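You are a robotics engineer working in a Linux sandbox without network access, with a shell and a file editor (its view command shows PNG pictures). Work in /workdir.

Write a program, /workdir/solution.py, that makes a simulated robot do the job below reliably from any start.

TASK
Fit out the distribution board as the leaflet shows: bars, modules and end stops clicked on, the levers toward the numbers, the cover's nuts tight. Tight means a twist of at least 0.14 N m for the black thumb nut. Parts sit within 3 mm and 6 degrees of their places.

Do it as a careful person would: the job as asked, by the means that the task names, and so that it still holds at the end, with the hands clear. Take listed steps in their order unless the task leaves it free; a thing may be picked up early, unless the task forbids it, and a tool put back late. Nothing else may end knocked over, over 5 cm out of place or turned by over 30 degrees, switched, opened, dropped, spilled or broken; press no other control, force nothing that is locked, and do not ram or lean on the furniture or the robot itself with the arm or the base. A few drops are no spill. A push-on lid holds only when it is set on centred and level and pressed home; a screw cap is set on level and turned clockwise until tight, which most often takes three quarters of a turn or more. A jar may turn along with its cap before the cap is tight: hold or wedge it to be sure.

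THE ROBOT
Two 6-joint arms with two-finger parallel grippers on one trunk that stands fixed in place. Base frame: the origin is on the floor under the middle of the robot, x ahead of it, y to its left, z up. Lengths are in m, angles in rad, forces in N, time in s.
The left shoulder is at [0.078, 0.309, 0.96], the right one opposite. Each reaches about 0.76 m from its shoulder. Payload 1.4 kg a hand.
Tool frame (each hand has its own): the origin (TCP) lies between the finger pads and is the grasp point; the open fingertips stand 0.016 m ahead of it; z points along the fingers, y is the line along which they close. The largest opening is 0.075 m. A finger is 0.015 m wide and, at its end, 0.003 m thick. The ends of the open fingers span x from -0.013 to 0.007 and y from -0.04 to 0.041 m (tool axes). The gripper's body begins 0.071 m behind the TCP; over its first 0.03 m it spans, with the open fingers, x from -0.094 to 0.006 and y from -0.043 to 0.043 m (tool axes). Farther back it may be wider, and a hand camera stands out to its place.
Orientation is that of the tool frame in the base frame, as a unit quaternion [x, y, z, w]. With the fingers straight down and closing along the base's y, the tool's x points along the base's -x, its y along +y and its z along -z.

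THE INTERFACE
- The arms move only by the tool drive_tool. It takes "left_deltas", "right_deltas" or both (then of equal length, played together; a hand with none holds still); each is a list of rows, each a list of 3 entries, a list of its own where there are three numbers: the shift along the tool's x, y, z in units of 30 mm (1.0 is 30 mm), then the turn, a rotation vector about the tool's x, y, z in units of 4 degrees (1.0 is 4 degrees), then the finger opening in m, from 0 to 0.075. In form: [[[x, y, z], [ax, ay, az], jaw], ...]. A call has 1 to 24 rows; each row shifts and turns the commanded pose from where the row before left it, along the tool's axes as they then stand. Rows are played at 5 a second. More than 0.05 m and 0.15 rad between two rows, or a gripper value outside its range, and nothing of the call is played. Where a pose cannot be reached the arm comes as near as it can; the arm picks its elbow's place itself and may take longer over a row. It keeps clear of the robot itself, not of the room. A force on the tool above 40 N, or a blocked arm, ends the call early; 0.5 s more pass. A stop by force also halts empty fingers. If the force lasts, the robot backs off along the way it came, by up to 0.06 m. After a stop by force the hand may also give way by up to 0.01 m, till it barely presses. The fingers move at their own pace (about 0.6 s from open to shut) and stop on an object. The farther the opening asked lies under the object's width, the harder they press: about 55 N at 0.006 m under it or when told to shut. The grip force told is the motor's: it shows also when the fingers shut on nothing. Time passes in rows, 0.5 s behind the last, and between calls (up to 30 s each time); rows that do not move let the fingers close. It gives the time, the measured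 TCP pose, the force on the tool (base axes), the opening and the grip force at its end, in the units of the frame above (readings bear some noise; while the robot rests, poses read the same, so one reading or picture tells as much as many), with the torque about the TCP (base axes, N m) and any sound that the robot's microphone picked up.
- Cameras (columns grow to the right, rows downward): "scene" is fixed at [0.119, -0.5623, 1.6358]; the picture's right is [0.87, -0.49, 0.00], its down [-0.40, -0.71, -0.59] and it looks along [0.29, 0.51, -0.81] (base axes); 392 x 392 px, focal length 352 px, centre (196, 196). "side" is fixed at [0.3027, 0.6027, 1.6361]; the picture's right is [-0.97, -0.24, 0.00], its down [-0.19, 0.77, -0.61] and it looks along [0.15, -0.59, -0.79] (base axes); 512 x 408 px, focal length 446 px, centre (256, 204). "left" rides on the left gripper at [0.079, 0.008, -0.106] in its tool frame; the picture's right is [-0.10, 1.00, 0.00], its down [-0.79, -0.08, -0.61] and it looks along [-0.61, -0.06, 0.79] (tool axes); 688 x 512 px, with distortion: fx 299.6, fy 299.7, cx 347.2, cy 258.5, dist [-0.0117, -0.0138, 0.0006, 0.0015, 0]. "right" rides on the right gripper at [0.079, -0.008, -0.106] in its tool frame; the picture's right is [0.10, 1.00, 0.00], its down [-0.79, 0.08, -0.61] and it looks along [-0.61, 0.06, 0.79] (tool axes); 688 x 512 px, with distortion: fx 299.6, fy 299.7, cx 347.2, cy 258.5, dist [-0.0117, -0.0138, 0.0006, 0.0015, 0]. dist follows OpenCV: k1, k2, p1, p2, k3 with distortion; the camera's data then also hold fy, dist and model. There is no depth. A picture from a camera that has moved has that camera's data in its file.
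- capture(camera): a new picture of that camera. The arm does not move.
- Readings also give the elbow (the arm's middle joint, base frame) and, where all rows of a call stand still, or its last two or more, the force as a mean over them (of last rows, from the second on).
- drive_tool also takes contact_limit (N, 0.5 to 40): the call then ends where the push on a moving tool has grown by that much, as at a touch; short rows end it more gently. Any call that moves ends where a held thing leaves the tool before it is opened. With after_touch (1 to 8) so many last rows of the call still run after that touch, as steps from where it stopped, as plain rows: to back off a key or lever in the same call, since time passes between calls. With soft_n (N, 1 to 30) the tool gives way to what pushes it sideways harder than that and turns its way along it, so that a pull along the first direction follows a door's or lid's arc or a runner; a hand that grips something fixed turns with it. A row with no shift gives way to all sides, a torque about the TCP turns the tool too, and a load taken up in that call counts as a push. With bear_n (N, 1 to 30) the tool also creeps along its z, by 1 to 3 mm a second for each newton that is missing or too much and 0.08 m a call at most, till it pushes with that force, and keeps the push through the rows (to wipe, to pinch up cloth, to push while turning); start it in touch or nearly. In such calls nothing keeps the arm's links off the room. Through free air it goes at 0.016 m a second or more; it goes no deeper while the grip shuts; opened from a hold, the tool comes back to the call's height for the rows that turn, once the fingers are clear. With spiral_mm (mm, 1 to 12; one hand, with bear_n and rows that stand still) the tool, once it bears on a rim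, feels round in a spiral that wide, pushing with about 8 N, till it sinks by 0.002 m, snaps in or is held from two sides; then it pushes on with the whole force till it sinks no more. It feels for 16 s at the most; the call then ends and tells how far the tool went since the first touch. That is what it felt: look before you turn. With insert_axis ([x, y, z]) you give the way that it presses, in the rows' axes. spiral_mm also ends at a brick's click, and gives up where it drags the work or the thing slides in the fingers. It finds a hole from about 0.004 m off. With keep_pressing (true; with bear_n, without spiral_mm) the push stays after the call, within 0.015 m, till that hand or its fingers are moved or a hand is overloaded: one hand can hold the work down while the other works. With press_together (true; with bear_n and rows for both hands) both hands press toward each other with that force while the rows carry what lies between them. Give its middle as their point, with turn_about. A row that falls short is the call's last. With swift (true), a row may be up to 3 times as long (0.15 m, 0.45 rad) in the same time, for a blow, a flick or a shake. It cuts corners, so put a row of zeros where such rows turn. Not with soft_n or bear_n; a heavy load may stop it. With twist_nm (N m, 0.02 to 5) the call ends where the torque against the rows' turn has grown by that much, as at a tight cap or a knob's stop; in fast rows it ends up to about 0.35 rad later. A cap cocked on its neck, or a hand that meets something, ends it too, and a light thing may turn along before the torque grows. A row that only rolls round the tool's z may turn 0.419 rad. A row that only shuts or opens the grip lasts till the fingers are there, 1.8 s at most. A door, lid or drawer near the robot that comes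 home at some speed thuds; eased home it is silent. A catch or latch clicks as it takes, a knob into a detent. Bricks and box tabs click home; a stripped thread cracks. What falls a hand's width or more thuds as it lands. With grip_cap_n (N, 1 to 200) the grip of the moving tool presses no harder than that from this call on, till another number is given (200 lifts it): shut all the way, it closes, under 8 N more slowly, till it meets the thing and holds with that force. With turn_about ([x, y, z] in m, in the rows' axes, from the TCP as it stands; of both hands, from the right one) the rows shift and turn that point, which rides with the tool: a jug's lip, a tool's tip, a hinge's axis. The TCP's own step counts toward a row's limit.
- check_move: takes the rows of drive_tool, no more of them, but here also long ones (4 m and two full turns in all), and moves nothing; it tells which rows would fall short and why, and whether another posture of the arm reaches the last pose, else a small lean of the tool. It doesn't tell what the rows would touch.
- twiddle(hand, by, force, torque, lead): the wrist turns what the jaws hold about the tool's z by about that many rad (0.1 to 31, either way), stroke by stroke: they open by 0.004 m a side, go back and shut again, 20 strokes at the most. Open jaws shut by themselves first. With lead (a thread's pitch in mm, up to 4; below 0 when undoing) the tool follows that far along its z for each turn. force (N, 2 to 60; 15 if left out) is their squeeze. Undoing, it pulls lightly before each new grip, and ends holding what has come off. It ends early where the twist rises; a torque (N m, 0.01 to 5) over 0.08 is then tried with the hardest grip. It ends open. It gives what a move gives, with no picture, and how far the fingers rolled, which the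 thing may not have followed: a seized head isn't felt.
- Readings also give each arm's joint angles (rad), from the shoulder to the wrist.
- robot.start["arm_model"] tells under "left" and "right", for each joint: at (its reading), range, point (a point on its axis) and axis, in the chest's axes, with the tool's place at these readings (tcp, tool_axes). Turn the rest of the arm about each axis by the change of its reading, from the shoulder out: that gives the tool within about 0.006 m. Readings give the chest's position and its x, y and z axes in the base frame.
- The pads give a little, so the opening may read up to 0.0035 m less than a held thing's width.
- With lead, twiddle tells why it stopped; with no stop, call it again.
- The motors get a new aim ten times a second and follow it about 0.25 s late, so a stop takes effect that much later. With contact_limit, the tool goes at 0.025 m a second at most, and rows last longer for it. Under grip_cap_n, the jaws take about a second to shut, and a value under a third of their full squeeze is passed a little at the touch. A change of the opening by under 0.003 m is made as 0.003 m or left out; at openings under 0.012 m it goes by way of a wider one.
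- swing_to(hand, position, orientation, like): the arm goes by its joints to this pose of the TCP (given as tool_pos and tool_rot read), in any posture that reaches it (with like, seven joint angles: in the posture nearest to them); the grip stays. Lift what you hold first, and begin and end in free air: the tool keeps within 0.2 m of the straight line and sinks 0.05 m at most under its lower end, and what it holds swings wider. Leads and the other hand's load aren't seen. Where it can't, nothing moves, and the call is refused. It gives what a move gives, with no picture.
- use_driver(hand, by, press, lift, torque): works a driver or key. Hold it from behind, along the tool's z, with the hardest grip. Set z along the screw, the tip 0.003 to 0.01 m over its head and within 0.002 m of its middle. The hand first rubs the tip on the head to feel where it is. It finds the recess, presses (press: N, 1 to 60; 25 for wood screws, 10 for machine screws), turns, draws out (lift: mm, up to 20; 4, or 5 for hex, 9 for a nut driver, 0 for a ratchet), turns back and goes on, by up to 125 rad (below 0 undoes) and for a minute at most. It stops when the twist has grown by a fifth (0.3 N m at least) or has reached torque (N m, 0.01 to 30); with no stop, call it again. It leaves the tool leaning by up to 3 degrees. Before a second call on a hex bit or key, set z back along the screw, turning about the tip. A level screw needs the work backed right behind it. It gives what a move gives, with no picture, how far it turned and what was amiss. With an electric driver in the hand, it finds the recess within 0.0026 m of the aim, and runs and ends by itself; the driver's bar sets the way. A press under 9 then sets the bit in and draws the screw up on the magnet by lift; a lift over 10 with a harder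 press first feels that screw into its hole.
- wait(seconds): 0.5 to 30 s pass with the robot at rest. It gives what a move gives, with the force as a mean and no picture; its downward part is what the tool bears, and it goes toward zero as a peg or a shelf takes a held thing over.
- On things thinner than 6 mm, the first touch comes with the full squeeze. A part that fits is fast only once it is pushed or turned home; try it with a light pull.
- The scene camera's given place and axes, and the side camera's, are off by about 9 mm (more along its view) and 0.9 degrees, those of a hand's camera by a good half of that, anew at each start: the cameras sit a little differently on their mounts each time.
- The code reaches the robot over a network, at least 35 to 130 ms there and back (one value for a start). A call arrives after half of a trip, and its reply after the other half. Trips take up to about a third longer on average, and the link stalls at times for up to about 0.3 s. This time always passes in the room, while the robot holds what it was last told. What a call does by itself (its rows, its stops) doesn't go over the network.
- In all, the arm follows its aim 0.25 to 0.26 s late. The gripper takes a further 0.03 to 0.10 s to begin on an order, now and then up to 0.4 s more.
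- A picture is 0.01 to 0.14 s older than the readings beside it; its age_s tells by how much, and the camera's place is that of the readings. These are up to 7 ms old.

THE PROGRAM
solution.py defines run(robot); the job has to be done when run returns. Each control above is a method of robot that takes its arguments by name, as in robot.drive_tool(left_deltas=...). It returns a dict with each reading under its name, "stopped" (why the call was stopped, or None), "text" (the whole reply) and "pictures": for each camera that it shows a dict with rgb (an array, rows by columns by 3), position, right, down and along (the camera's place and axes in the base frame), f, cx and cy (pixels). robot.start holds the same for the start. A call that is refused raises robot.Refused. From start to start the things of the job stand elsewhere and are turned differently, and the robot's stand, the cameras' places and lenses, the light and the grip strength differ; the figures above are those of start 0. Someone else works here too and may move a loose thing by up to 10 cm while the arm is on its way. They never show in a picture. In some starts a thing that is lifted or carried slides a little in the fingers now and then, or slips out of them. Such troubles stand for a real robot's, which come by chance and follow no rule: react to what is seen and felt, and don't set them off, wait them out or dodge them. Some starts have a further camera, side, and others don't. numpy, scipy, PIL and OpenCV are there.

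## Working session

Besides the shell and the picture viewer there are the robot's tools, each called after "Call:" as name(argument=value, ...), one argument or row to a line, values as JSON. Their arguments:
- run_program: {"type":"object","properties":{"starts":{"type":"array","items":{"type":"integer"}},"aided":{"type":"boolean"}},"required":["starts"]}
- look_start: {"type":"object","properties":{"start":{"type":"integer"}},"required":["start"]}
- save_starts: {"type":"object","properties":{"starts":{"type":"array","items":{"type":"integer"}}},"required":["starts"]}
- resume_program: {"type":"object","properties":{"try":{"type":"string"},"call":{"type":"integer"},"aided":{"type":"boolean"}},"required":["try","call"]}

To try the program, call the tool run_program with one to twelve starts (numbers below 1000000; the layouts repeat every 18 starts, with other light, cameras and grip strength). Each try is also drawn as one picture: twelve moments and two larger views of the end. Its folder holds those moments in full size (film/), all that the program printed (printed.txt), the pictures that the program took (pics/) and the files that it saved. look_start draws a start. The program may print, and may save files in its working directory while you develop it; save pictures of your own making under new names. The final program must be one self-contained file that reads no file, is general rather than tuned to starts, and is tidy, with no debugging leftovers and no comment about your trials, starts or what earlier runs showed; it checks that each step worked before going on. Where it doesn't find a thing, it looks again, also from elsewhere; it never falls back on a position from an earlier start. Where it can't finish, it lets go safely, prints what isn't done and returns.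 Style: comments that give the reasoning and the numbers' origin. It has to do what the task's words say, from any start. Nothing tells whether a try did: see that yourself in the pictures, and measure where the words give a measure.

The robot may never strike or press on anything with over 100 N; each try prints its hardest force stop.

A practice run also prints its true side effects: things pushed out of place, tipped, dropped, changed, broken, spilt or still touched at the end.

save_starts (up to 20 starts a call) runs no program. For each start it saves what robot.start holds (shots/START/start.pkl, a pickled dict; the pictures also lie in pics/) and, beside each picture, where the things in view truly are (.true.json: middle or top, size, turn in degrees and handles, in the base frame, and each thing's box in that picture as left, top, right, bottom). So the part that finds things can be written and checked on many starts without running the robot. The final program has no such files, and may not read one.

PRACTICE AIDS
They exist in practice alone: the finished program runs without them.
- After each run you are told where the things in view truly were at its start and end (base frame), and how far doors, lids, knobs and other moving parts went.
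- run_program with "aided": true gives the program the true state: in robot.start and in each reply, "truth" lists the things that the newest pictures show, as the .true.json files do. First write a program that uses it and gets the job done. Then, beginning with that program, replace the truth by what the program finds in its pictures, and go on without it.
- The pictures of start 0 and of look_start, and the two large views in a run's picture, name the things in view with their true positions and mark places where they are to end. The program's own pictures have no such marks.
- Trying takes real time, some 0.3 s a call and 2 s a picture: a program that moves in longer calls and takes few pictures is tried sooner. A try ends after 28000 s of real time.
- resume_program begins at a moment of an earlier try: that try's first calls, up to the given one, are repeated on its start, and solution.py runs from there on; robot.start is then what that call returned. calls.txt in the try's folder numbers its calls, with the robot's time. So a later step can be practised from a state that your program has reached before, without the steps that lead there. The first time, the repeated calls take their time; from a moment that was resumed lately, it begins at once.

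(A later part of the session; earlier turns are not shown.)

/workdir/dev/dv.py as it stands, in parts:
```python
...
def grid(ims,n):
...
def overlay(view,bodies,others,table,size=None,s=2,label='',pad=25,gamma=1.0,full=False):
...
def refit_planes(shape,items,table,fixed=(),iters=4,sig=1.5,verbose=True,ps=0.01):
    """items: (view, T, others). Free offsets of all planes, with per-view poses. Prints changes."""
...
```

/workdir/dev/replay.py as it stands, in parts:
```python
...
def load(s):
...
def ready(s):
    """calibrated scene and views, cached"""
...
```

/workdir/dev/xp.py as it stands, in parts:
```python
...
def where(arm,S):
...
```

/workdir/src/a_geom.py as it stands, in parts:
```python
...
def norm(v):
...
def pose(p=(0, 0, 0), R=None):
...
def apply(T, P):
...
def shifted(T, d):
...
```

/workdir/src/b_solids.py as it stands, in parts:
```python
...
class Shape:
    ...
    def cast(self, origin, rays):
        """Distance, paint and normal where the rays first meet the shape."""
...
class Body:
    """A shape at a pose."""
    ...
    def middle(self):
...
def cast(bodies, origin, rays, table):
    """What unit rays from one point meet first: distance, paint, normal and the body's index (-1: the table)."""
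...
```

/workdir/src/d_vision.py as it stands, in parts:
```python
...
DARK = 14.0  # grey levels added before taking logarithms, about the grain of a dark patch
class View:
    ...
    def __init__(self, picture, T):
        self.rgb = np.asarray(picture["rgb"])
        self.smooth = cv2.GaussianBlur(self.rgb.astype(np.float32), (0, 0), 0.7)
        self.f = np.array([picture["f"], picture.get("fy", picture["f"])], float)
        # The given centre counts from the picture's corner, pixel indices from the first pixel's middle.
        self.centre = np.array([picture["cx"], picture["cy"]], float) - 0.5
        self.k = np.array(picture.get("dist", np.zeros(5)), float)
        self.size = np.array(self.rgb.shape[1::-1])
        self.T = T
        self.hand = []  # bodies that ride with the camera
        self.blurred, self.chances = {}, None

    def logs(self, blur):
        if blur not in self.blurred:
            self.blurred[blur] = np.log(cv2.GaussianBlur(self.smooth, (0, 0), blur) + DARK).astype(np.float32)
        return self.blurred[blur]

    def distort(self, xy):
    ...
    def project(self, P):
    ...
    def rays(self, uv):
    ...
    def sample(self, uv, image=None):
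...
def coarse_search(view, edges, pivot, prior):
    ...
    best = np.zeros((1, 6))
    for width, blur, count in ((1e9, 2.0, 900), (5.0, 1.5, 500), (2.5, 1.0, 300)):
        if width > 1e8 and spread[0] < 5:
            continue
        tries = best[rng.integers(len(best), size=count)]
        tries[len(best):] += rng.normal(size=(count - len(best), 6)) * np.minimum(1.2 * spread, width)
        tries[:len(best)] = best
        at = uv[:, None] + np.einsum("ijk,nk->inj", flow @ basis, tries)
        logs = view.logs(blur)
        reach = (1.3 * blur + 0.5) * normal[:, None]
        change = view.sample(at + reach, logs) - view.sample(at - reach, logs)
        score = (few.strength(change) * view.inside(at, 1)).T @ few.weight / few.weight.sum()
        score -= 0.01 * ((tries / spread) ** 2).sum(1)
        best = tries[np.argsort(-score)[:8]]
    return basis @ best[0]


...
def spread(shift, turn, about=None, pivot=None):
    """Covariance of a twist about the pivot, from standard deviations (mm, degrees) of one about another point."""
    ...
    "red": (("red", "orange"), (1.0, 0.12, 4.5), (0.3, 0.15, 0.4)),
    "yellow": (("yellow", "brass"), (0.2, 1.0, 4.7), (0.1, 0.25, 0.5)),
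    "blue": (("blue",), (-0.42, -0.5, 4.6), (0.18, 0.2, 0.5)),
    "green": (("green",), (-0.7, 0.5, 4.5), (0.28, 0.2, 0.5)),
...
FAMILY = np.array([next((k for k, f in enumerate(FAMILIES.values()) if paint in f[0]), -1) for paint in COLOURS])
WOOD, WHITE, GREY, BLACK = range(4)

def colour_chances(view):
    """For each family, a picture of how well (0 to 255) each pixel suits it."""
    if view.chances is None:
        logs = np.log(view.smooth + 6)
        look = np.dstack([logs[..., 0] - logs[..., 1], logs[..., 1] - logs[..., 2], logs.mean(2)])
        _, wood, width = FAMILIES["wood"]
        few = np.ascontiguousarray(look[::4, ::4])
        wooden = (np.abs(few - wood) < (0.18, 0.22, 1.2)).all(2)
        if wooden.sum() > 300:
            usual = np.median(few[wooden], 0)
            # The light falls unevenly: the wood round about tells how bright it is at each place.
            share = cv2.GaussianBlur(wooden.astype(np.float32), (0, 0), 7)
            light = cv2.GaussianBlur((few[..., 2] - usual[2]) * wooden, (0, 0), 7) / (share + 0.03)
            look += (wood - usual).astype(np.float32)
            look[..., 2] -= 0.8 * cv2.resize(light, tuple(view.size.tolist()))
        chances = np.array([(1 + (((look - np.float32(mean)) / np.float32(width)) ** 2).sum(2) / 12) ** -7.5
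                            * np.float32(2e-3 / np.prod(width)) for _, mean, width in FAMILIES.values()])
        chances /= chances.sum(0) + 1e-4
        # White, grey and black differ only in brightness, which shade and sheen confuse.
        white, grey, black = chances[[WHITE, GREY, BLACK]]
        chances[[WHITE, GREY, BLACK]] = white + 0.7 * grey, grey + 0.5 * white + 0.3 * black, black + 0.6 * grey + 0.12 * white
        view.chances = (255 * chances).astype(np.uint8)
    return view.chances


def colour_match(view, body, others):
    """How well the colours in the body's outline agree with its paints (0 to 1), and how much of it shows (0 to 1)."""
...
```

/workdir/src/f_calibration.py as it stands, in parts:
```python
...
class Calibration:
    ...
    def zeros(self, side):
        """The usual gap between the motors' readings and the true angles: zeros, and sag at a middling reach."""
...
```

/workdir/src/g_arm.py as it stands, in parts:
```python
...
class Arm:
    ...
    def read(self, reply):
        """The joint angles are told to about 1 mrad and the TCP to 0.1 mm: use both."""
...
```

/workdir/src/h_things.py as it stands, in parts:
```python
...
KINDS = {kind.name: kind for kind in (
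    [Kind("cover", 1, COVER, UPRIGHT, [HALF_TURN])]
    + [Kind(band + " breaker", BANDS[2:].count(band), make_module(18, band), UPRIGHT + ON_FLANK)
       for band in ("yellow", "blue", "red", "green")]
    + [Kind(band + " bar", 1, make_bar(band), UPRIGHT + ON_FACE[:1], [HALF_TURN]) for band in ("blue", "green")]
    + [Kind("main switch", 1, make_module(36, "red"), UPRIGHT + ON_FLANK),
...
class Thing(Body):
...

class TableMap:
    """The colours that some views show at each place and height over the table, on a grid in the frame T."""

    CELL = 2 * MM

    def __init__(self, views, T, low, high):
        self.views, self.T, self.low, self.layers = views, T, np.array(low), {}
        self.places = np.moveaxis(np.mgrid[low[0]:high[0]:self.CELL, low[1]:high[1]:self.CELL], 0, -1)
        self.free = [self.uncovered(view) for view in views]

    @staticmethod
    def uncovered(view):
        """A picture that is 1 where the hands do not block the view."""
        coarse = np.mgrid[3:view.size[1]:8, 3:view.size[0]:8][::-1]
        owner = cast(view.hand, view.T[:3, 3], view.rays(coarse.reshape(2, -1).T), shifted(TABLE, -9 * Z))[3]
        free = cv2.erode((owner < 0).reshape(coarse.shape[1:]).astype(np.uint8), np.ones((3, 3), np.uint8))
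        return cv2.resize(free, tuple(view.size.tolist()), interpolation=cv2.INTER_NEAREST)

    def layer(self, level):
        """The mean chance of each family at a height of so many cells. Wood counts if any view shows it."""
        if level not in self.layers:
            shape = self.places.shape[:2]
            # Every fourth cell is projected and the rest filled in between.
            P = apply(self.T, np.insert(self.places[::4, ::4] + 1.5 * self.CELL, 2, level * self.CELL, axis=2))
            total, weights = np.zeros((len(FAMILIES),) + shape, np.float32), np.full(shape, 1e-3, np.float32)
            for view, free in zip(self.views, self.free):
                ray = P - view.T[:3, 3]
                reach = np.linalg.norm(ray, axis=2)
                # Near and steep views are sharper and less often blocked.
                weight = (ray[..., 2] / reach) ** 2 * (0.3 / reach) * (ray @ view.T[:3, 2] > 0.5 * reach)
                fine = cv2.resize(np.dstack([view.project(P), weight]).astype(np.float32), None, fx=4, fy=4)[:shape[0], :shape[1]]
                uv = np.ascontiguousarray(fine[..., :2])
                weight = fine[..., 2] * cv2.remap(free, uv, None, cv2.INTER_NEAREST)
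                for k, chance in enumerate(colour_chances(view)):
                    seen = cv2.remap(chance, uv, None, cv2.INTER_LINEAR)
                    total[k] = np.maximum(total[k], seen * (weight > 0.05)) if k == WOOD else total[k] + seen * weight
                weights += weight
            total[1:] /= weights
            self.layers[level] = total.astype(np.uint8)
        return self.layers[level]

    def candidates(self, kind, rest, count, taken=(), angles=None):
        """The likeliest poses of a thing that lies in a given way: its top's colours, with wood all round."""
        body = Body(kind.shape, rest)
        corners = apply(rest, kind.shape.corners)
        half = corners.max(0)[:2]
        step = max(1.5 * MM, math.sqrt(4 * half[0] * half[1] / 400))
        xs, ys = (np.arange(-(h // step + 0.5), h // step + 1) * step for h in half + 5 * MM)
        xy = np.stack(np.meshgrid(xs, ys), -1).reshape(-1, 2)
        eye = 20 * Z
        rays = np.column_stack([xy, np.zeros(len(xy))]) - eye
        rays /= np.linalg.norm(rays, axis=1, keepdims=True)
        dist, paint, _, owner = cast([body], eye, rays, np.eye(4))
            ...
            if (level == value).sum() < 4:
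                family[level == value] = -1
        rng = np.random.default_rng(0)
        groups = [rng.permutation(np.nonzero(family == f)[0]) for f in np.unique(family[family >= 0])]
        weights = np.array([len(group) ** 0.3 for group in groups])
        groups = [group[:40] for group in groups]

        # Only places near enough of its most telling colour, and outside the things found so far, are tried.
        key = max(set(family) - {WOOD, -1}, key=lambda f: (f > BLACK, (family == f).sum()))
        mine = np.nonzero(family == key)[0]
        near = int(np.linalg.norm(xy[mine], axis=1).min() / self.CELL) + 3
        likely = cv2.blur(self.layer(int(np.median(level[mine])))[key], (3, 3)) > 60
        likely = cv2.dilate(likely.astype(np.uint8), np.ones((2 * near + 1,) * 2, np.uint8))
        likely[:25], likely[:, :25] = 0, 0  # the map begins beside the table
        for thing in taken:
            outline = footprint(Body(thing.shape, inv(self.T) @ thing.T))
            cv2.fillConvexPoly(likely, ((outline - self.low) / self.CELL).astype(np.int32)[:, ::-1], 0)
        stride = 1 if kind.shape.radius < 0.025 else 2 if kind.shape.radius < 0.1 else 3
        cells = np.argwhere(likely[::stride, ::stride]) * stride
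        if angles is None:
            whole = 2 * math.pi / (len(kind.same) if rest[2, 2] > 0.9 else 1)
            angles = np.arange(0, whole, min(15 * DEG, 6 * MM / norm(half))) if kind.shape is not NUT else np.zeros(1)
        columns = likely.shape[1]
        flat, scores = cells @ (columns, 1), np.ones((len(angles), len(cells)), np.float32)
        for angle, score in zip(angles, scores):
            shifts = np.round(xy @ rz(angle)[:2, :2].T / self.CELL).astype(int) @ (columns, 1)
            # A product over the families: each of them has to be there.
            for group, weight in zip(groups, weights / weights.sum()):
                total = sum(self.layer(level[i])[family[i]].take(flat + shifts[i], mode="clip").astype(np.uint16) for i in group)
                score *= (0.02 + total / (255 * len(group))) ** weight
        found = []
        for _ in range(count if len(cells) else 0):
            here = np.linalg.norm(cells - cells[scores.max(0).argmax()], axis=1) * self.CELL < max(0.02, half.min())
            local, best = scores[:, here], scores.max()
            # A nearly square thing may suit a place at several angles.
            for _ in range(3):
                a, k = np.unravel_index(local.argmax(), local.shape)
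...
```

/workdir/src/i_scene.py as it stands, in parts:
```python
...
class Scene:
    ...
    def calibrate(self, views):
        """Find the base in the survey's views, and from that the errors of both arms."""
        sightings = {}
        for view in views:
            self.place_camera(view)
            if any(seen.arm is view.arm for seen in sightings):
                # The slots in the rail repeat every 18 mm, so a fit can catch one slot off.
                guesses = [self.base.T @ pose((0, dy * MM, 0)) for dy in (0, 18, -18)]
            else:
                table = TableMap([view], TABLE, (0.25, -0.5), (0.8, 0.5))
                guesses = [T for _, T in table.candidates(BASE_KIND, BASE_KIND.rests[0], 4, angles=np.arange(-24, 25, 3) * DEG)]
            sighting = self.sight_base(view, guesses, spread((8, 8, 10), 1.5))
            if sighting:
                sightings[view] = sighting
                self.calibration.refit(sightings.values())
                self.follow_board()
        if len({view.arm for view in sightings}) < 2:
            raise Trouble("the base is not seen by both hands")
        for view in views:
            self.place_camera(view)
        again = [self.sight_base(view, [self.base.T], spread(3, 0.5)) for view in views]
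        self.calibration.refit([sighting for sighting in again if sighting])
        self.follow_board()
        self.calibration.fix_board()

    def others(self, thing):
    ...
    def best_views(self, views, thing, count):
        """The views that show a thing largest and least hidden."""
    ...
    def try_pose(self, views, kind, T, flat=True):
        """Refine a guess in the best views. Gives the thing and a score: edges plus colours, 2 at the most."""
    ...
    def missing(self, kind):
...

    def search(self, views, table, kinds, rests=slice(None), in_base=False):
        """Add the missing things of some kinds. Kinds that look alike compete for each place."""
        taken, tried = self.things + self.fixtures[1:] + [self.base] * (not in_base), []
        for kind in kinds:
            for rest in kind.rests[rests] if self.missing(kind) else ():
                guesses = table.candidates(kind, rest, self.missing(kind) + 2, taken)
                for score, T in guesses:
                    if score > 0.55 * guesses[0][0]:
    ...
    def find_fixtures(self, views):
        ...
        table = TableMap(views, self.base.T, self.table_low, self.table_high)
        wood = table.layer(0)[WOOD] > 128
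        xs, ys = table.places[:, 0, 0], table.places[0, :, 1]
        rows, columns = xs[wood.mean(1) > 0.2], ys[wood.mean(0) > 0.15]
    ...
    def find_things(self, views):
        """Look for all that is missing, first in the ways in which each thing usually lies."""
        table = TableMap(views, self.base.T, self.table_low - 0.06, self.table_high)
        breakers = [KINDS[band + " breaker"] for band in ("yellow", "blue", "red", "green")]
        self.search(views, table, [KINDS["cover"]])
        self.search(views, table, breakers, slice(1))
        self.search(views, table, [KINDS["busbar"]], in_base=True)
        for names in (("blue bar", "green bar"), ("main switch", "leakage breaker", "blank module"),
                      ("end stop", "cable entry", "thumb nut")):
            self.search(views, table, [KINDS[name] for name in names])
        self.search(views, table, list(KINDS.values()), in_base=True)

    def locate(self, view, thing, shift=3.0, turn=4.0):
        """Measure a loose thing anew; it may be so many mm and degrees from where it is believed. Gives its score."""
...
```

```bash
cd /workdir; cat > tmp/e4.py <<'EOF'
exec(open('dev/replay.py').read())
ims=[]
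for s,name,xy,yaw in ((11,'blue bar',(.306,.127),0),(16,'blue bar',None,12),(12,'main switch',(.309,.291),81),(12,'leakage breaker',(.391,-.381),39)):
    sc,views=ready(s); k=KINDS[name]
    if xy is None: xy=apply(sc.base.T,(-.166,.171,0))[:2]
    best=None
    for rest in (k.rests[:1] if 'bar' in name else k.rests[1:]):
      for a in ((yaw,) if 'bar' in name else range(0,360,15)):
        t,score=sc.try_pose(views,k,pose((*xy,TABLE_Z),rz(a*DEG))@rest)
        if best is None or score>best[1]: best=t,score
    t,score=best; print(s,name,score,t.middle())
    for v in sc.best_views(views,t,4):
        f=fit(v,[t],[],TABLE,t.middle(),spread(1,.3)); print('  ',f.score,colour_match(v,t,[]))
        ims.append(overlay(v,[t],[],TABLE,size=(370,300),pad=14))
    while len(ims)%4: ims.append(np.zeros((10,10,3),'u1'))
cv2.imwrite('tmp/a.png',grid(ims,4))
EOF
python tmp/e4.py
```

```text
11 blue bar 0.8855309142380882 [0.306 0.127 0.751]
   0.6992314731733786 (0.11001259594774118, np.float64(1.0))
   0.46142106877336314 (0.1453139102394935, np.float64(1.0))
   0.7595125881495557 (0.4360854627750995, np.float64(1.0))
   0.7085267046441756 (0.4009712725739998, np.float64(1.0))
16 blue bar 0.7636495851581233 [0.326 0.185 0.751]
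   0.504380965061262 (0.30800509093075196, np.float64(1.0))
   0.4816385989388438 (0.10286865392099788, np.float64(1.0))
   0.5317619136990821 (0.3716341766078719, np.float64(0.8123980424143556))
   0.692743263959969 (0.3012169916373943, np.float64(0.8197146562905318))
12 main switch 1.780200366362367 [0.308 0.293 0.758]
   0.9599240638407953 (0.9652264912394674, np.float64(0.992744860943168))
   0.8526629697492005 (0.8444562090030855, np.float64(0.9042995839112344))
   0.774351411402235 (0.9208185287537834, np.float64(0.8575539568345324))
   0.7735519635542384 (0.8516973803188317, np.float64(0.6178623718887262))
12 leakage breaker 1.6313955813697802 [ 0.397 -0.378  0.758]
   0.7637306811576109 (0.8227060128005128, np.float64(1.0))
   0.8442278390262222 (0.9001426444870947, np.float64(1.0))
   0.8277231720929528 (0.7337461300309598, np.float64(1.0))
   0.7186078391494748 (0.8425686630187006, np.float64(1.0))
```

View /workdir/tmp/a.png

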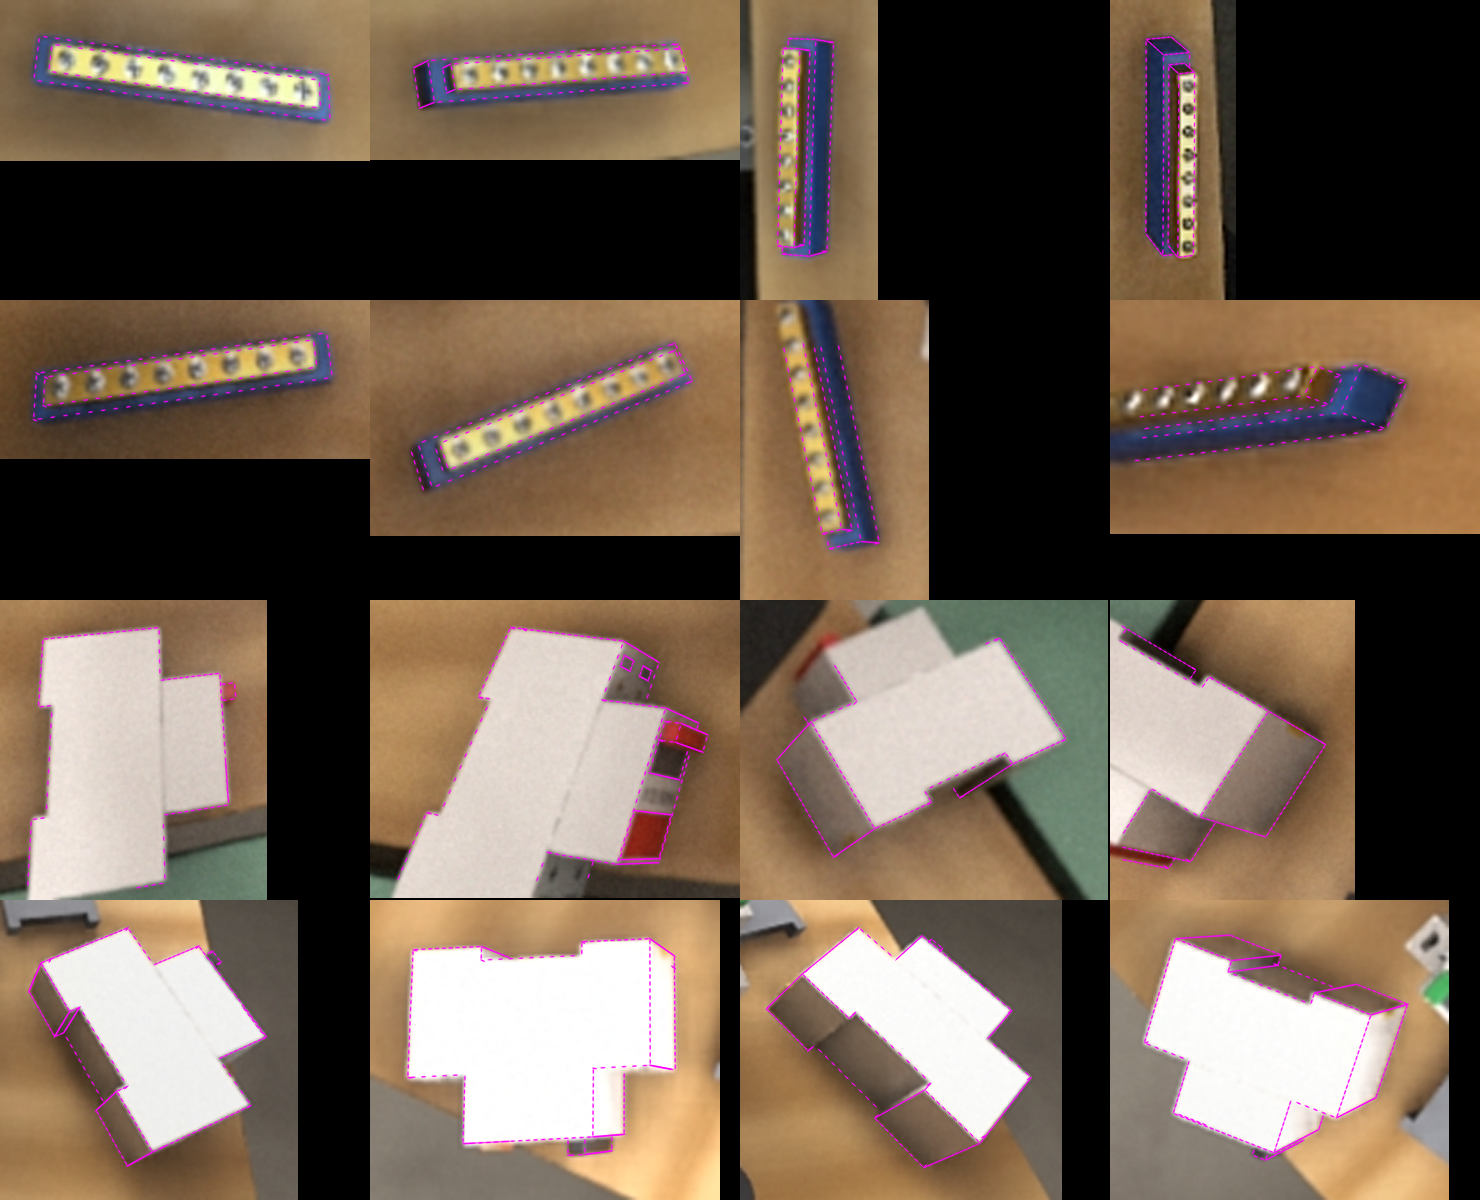

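```bash
cd /workdir; python - <<'EOF'
p='src/d_vision.py'; s=open(p).read()
s=s.replace('''        self.blurred, self.chances = {}, None

    def logs(self, blur):
        if blur not in self.blurred:
            self.blurred[blur] = np.log(cv2.GaussianBlur(self.smooth, (0, 0), blur) + DARK).astype(np.float32)
        return self.blurred[blur]
''','''        self.chances = None
''')
s=s.replace('''        logs = view.logs(blur)
        reach = (1.3 * blur + 0.5) * normal[:, None]
        change = view.sample(at + reach, logs) - view.sample(at - reach, logs)
''','''        low, high = np.clip([at.min((0, 1)) - 8, at.max((0, 1)) + 8], 0, view.size - 2).astype(int)
        logs = np.log(cv2.GaussianBlur(view.smooth[low[1]:high[1] + 2, low[0]:high[0] + 2], (0, 0), blur) + DARK)
        reach = (1.3 * blur + 0.5) * normal[:, None]
        change = view.sample(at - low + reach, logs) - view.sample(at - low - reach, logs)
''')
s=s.replace('''    "yellow": (("yellow", "brass"), (0.2, 1.0, 4.7), (0.1, 0.25, 0.5)),
''','''    "yellow": (("yellow",), (0.2, 1.0, 4.7), (0.1, 0.25, 0.5)),
    "brass": (("brass",), (0.1, 0.6, 5.2), (0.1, 0.25, 0.5)),
''')
s=s.replace('WOOD, WHITE, GREY, BLACK = range(4)','WOOD, WHITE, GREY, BLACK, RED, YELLOW, BRASS, BLUE, GREEN, COPPER = range(10)')
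s=s.replace('''        chances /= chances.sum(0) + 1e-4
''','''        chances[BRASS] *= 0.1
        chances /= chances.sum(0) + 1e-4
        # Brass mirrors its surroundings, and blur washes the colour out of narrow strips.
        chances[BRASS] += chances[YELLOW] + 0.4 * chances[[WOOD, WHITE, GREY, COPPER]].sum(0)
        for family in (BLUE, GREEN):
            chances[family] = cv2.dilate(chances[family], np.ones((3, 3), np.uint8))
''')
open(p,'w').write(s)

p='src/h_things.py'; s=open(p).read()
i=s.index('class TableMap'); j=s.index('    def candidates')
s=s[:i]+'''class TableMap:
    """The colours that some views show at each place and height over the table, on a grid in the frame T.

    What the hands and the known bodies hide or explain is left out. Beside the table all counts as bare.
    """

    CELL, BORDER = 2 * MM, 30

    def __init__(self, views, T, low, high, known=()):
        self.views, self.T, self.low, self.layers = views, T, np.array(low) - self.BORDER * self.CELL, {}
        high = np.array(high) + self.BORDER * self.CELL
        self.places = np.moveaxis(np.mgrid[self.low[0]:high[0]:self.CELL, self.low[1]:high[1]:self.CELL], 0, -1)
        self.beside = np.pad(np.zeros(np.array(self.places.shape[:2]) - 2 * self.BORDER, bool), self.BORDER, constant_values=True)
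        self.free = [self.uncovered(view, known) for view in views]

    @staticmethod
    def uncovered(view, known):
        coarse = np.mgrid[2:view.size[1]:6, 2:view.size[0]:6][::-1]
        owner = cast(view.hand + list(known), view.T[:3, 3], view.rays(coarse.reshape(2, -1).T), shifted(TABLE, -9 * Z))[3]
        free = cv2.erode((owner < 0).reshape(coarse.shape[1:]).astype(np.uint8), np.ones((2, 2), np.uint8))
        return cv2.resize(free, tuple(view.size.tolist()), interpolation=cv2.INTER_NEAREST)

    def layer(self, level, family):
        """The mean chance (0 to 255) of a family at a height of so many cells. Wood counts if any view shows it."""
        if (level, family) not in self.layers:
            shape = self.places.shape[:2]
            # Every fourth cell is projected and the rest filled in between.
            P = apply(self.T, np.insert(self.places[::4, ::4] + 1.5 * self.CELL, 2, level * self.CELL, axis=2))
            total, weights = np.zeros(shape, np.float32), np.full(shape, 1e-3, np.float32)
            for view, free in zip(self.views, self.free):
                ray = P - view.T[:3, 3]
                reach = np.linalg.norm(ray, axis=2)
                # Near and steep views are sharper and less often blocked.
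                weight = (ray[..., 2] / reach) ** 2 * (0.3 / reach) * (ray @ view.T[:3, 2] > 0.5 * reach)
                fine = cv2.resize(np.dstack([view.project(P), weight]).astype(np.float32), None, fx=4, fy=4)[:shape[0], :shape[1]]
                uv = np.ascontiguousarray(fine[..., :2])
                weight = fine[..., 2] * cv2.remap(free, uv, None, cv2.INTER_NEAREST)
                seen = cv2.remap(colour_chances(view)[family], uv, None, cv2.INTER_LINEAR)
                total = np.maximum(total, seen * (weight > 0.05)) if family == WOOD else total + seen * weight
                weights += weight
            total = np.where(self.beside | (weights < 0.05), 200, total) if family == WOOD else total / weights
            self.layers[level, family] = total.astype(np.uint8)
        return self.layers[level, family]

'''+s[j:]
s=s.replace('self.layer(int(np.median(level[mine])))[key]','self.layer(int(np.median(level[mine])), key)')
s=s.replace('self.layer(level[i])[family[i]]','self.layer(level[i], family[i])')
s=s.replace('''        likely[:25], likely[:, :25] = 0, 0  # the map begins beside the table
''','''        likely[self.beside] = 0
''')
s=s.replace('key=lambda f: (f > BLACK, (family == f).sum()))','key=lambda f: (f > BLACK and f != BRASS, (family == f).sum()))')
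open(p,'w').write(s)

p='src/i_scene.py'; s=open(p).read()
s=s.replace('''    def search(self, views, table, kinds, rests=slice(None), in_base=False):
        """Add the missing things of some kinds. Kinds that look alike compete for each place."""
        taken, tried = self.things + self.fixtures[1:] + [self.base] * (not in_base), []
''','''    def search(self, views, kinds, rests=slice(None), in_base=False):
        """Add the missing things of some kinds. Kinds that look alike compete for each place."""
        if not any(self.missing(kind) for kind in kinds):
            return
        taken, tried = self.things + self.fixtures[1:] + [self.base] * (not in_base), []
        table = TableMap(views, self.base.T, self.table_low, self.table_high, taken)
''')
s=s.replace('''        wood = table.layer(0)[WOOD] > 128
''','''        wood = table.layer(0, WOOD) > 210
''')
i=s.index('        table = TableMap(views, self.base.T, self.table_low - 0.06'); j=s.index('    def locate(self')
s=s[:i]+'''        breakers = [KINDS[band + " breaker"] for band in ("yellow", "blue", "red", "green")]
        self.search(views, [KINDS["cover"]])
        self.search(views, breakers, slice(1))
        self.search(views, [KINDS["busbar"]], in_base=True)
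        for names in (("blue bar", "green bar"), ("main switch", "leakage breaker", "blank module"),
                      ("end stop", "cable entry", "thumb nut")):
            self.search(views, [KINDS[name] for name in names])
        self.search(views, list(KINDS.values()))

'''+s[j:]
s=s.replace('TableMap([view], TABLE, (0.25, -0.5), (0.8, 0.5))','TableMap([view], TABLE, (0.3, -0.45), (0.75, 0.45))')
open(p,'w').write(s)
EOF
rm tmp/cal*.pkl
(python tmp/t.py 0 1 2 3 4 5 6 7 8 > tmp/o1 2>&1 & python tmp/t.py 9 10 11 12 13 14 15 16 17 > tmp/o2 2>&1; wait); cat tmp/o1 tmp/o2
```

```text
0 38s bubar_:1.20 thnut:1.29 thnut:1.01 MISSING [] [-0.204 -0.38 ] [-135.161    1.386]
   scale 1.001 []
1 37s bubar_:1.25 grbar:1.33 thnut:1.30 thnut:1.15 MISSING [] [-0.206 -0.378] [-134.939   -1.101]
   scale 1.002 []
2 46s bubar_:1.34 thnut:1.20 thnut:0.98 MISSING [] [-0.204 -0.38 ] [-134.894    0.722]
   scale 1.001 []
3 35s leker_:1.34 thnut:1.26 MISSING [] [-0.208 -0.38 ] [-134.628   -1.1  ]
   scale 1.001 []
4 36s reker:1.33 bubar_:1.08 thnut:1.21 thnut:1.15 MISSING [] [-0.204 -0.378] [-134.617   -0.152]
   scale 1.001 []
5 35s bubar_:1.32 catry_:1.02 thnut:1.01 thnut:1.00 MISSING [] [-0.204 -0.38 ] [-135.03    1.22]
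   scale 1.001 [('black cable entry', 'cable entry', array([ 3.3, -0.5, -4.1])), ('black thumb nut', 'busbar', array([  -4., -112.,   -4.]))]
6 48s bubar_:1.25 thnut:1.33 thnut:0.98 MISSING [] [-0.206 -0.38 ] [-135.058   -0.973]
   scale 1.000 []
7 41s bubar:1.23 thnut:1.34 thnut:0.95 MISSING [] [-0.206 -0.38 ] [-135.074    1.116]
   scale 1.000 []
8 54s bubar_:1.32 thnut:1.22 MISSING [] [-0.204 -0.38 ] [-135.102    1.256]
   scale 1.001 []
9 54s bubar_:1.18 thnut:1.02 MISSING [] [-0.204 -0.38 ] [-134.829    0.789]
   scale 1.001 [('copper busbar', 'busbar', array([ -0.1, -17.9,  -1.9]))]
10 42s bubar:1.20 thnut:1.17 MISSING [] [-0.204 -0.38 ] [-134.782    0.138]
   scale 1.000 []
11 45s bubar:1.28 blbar:1.17 thnut:1.35 thnut:1.34 MISSING [] [-0.204 -0.38 ] [-135.175    1.211]
   scale 1.001 []
12 46s bubar:1.27 grbar:1.32 thnut:1.34 MISSING [] [-0.204 -0.38 ] [-134.874    0.808]
   scale 1.001 []
13 35s bubar_:1.17 blule:0.92 thnut:1.25 MISSING [] [-0.204 -0.38 ] [-135.276    1.155]
   scale 1.000 [('wide red main switch', 'leakage breaker', array([-0.3,  0. , -0.2])), ('wide black leakage breaker', 'main switch', array([ 0.3,  0.3, -0.2])), ('plain blank module', 'blue breaker', array([-71.3,  -3.8,   3. ]))]
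14 38s thnut:1.35 thnut:1.26 catry_:1.05 MISSING [] [-0.204 -0.38 ] [-135.105    0.814]
   scale 1.001 [('black cable entry', 'blue breaker', array([ 9.1, 78.4, 27. ]))]
15 41s thnut:1.31 thnut:1.07 MISSING [] [-0.206 -0.38 ] [-136.668    1.103]
   scale 1.000 []
16 52s bubar:1.20 blbar:1.05 thnut:1.34 MISSING [] [-0.204 -0.38 ] [-134.949    0.918]
   scale 1.000 []
17 36s bubar_:1.31 thnut:1.29 MISSING [] [-0.204 -0.38 ] [-135.228    1.276]
   scale 1.000 []
```

```bash
cd /workdir; cat > tmp/e2.py <<'EOF'
exec(open('dev/replay.py').read())
ims=[];items=[]
for s in (0,2,7,8):
    sc,views=ready(s)
    lay=pickle.load(open(f'tmp/layout{s}.pkl','rb'))
    for n,T,flat in lay[:-1]: sc.things.append(Thing(KINDS[n],sc.base.T@T))
    for t in sc.things:
        if t.kind.name=='thumb nut':
            for v in sc.best_views(views,t,3):
                f=fit(v,[t],sc.others(t),TABLE,t.middle(),spread(1.5,.3)); b=Body(t.shape,f.move@t.T)
                ims.append(overlay(v,[b],sc.others(t),TABLE,size=(240,240),pad=8,gamma=0.5,label='%d %.2f %.2f'%(s,f.score,colour_match(v,b,sc.others(t))[0])))
                if f.score>.5: items.append((v,b.T,sc.others(t)))
refit_planes(NUT,items,TABLE,ps=0.0007)
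cv2.imwrite('tmp/a.png',grid(ims,6))
EOF
python tmp/e2.py; (python tmp/t.py 13 | grep -E "^(blank|main|leak).* (0\.9|1\.)[0-9]+ \[|^blank module 0" > tmp/o1 & python tmp/t.py 14 | grep -E "^(cable)" > tmp/o2;python tmp/t.py 5 | grep -E "^(cable|thumb)" >> tmp/o2; wait); cat tmp/o1 tmp/o2
```

```text
0 charcoal rod centre [0.1 0. ] dr 0.1 top 13.5
main switch 1 0.98 1.41 [ 0.522 -0.357  0.758] [ 0.  1. -0.]
main switch 1 0.93 0.94 [ 0.529 -0.361  0.758] [0. 1. 0.]
main switch 1 0.90 1.02 [ 0.525 -0.369  0.758] [0. 1. 0.]
main switch 1 0.92 0.91 [0.711 0.188 0.758] [0. 1. 0.]
main switch 1 0.91 1.65 [0.723 0.192 0.758] [ 0.  1. -0.]
main switch -1 0.98 1.48 [ 0.522 -0.357  0.758] [-0. -1. -0.]
main switch -1 0.92 0.94 [ 0.541 -0.36   0.758] [ 0. -1.  0.]
main switch -1 0.87 0.94 [ 0.541 -0.356  0.758] [ 0. -1.  0.]
main switch -1 0.89 1.06 [0.703 0.184 0.758] [ 0. -1.  0.]
leakage breaker 1 0.98 1.44 [ 0.522 -0.357  0.758] [ 0.  1. -0.]
leakage breaker 1 0.93 0.96 [ 0.529 -0.361  0.758] [0. 1. 0.]
leakage breaker 1 0.90 1.01 [ 0.525 -0.369  0.758] [0. 1. 0.]
leakage breaker 1 0.92 0.97 [0.711 0.188 0.758] [0. 1. 0.]
leakage breaker 1 0.91 1.65 [0.723 0.192 0.758] [ 0.  1. -0.]
leakage breaker -1 0.98 1.54 [ 0.522 -0.357  0.758] [-0. -1. -0.]
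leakage breaker -1 0.92 0.93 [ 0.541 -0.36   0.758] [ 0. -1.  0.]
leakage breaker -1 0.87 0.97 [ 0.541 -0.356  0.758] [ 0. -1.  0.]
leakage breaker -1 0.91 0.90 [0.695 0.192 0.758] [ 0. -1.  0.]
leakage breaker -1 0.89 1.06 [0.703 0.184 0.758] [ 0. -1.  0.]
blank module 0 0.87 1.05 [0.693 0.19  0.775] [ 0. -0.  1.]
blank module 0 0.86 0.90 [ 0.293 -0.417  0.775] [0. 0. 1.]
blank module 0 0.86 0.91 [ 0.293 -0.421  0.775] [0. 0. 1.]
blank module 0 0.85 0.92 [ 0.293 -0.421  0.775] [0. 0. 1.]
blank module 0 0.84 0.84 [ 0.293 -0.397  0.775] [0. 0. 1.]
blank module 0 0.82 0.60 [ 0.293 -0.397  0.775] [0. 0. 1.]
blank module 0 0.81 0.69 [ 0.293 -0.397  0.775] [0. 0. 1.]
blank module 1 0.97 1.21 [ 0.525 -0.362  0.749] [ 0.  1. -0.]
blank module 1 0.90 1.06 [ 0.533 -0.368  0.749] [0. 1. 0.]
blank module 1 0.89 0.96 [ 0.525 -0.369  0.749] [0. 1. 0.]
blank module 1 0.94 1.39 [0.719 0.193 0.749] [-0.  1. -0.]
blank module 1 0.91 1.06 [0.719 0.196 0.749] [0. 1. 0.]
blank module 1 0.90 1.17 [0.719 0.18  0.749] [0. 1. 0.]
cable entry 0 0.90 1.68 [0.356 0.311 0.751] [-0.  0.  1.]
cable entry 0 0.80 1.05 [0.358 0.304 0.751] [0. 0. 1.]
cable entry 0 0.83 0.90 [ 0.649 -0.419  0.751] [0. 0. 1.]
cable entry 0 0.79 0.93 [ 0.649 -0.419  0.751] [0. 0. 1.]
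cable entry 0 0.76 0.79 [ 0.653 -0.419  0.751] [0. 0. 1.]
cable entry 0 0.81 0.87 [ 0.629 -0.419  0.751] [0. 0. 1.]
cable entry 0 0.76 0.69 [ 0.627 -0.419  0.751] [0. 0. 1.]
cable entry 0 0.72 0.64 [ 0.629 -0.419  0.751] [0. 0. 1.]
cable entry 0 0.80 0.63 [ 0.671 -0.419  0.751] [0. 0. 1.]
cable entry 0 0.75 0.94 [ 0.671 -0.419  0.751] [0. 0. 1.]
cable entry 0 0.72 0.82 [ 0.669 -0.419  0.751] [0. 0. 1.]
cable entry -2 0.89 1.09 [0.359 0.313 0.747] [-1.  0.  0.]
cable entry -2 0.89 1.08 [0.359 0.313 0.747] [-1. -0. -0.]
cable entry -2 0.81 0.77 [0.364 0.312 0.747] [-1.  0.  0.]
cable entry -2 0.79 0.72 [ 0.651 -0.419  0.747] [-1.  0.  0.]
cable entry -2 0.78 0.69 [ 0.651 -0.419  0.747] [-1.  0.  0.]
cable entry -2 0.73 1.05 [ 0.651 -0.419  0.747] [-1.  0.  0.]
cable entry -2 0.77 0.69 [ 0.671 -0.419  0.747] [-1.  0.  0.]
cable entry -2 0.76 0.77 [ 0.671 -0.419  0.747] [-1.  0.  0.]
cable entry -2 0.75 0.86 [ 0.675 -0.419  0.747] [-1.  0.  0.]
cable entry -2 0.77 0.97 [ 0.542 -0.368  0.747] [-1. -0.  0.]
cable entry -2 0.76 0.97 [ 0.542 -0.368  0.747] [-1.  0. -0.]
cable entry -2 0.71 0.65 [ 0.537 -0.366  0.747] [-1.  0.  0.]
cable entry 0 0.91 1.62 [0.474 0.309 0.751] [ 0. -0.  1.]
cable entry 0 0.86 0.84 [ 0.662 -0.414  0.751] [0. 0. 1.]
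cable entry 0 0.81 0.85 [ 0.65  -0.414  0.751] [0. 0. 1.]
cable entry 0 0.78 0.77 [ 0.65  -0.414  0.751] [0. 0. 1.]
cable entry 0 0.84 0.85 [ 0.83  -0.412  0.751] [0. 0. 1.]
cable entry 0 0.78 0.70 [ 0.842 -0.412  0.751] [0. 0. 1.]
cable entry 0 0.83 0.84 [ 0.85  -0.412  0.751] [0. 0. 1.]
cable entry 0 0.77 0.71 [ 0.85  -0.412  0.751] [0. 0. 1.]
cable entry -2 0.83 1.02 [ 0.664 -0.317  0.747] [-1. -0. -0.]
cable entry -2 0.82 1.01 [ 0.664 -0.317  0.747] [-1. -0.  0.]
cable entry -2 0.76 0.71 [ 0.666 -0.318  0.747] [-1.  0.  0.]
cable entry -2 0.81 1.02 [0.475 0.307 0.747] [-1. -0.  0.]
cable entry -2 0.81 0.75 [0.473 0.311 0.747] [-1.  0.  0.]
cable entry -2 0.78 0.82 [0.477 0.308 0.747] [-1.  0.  0.]
cable entry -2 0.80 0.65 [ 0.662 -0.414  0.747] [-1.  0.  0.]
cable entry -2 0.79 0.77 [ 0.67  -0.414  0.747] [-1.  0.  0.]
cable entry -2 0.76 0.68 [ 0.648 -0.414  0.747] [-1.  0.  0.]
cable entry -2 0.79 0.61 [ 0.642 -0.415  0.747] [-1.  0.  0.]
cable entry -2 0.77 0.66 [ 0.64  -0.415  0.747] [-1.  0.  0.]
cable entry -2 0.72 0.94 [ 0.638 -0.415  0.747] [-1.  0.  0.]
thumb nut 0 0.87 0.97 [0.473 0.309 0.747] [0. 0. 1.]
thumb nut 0 0.81 0.96 [ 0.663 -0.32   0.747] [0. 0. 1.]
thumb nut 0 0.78 1.00 [ 0.652 -0.414  0.747] [0. 0. 1.]
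thumb nut 0 0.77 1.01 [ 0.674 -0.414  0.747] [0. 0. 1.]
```

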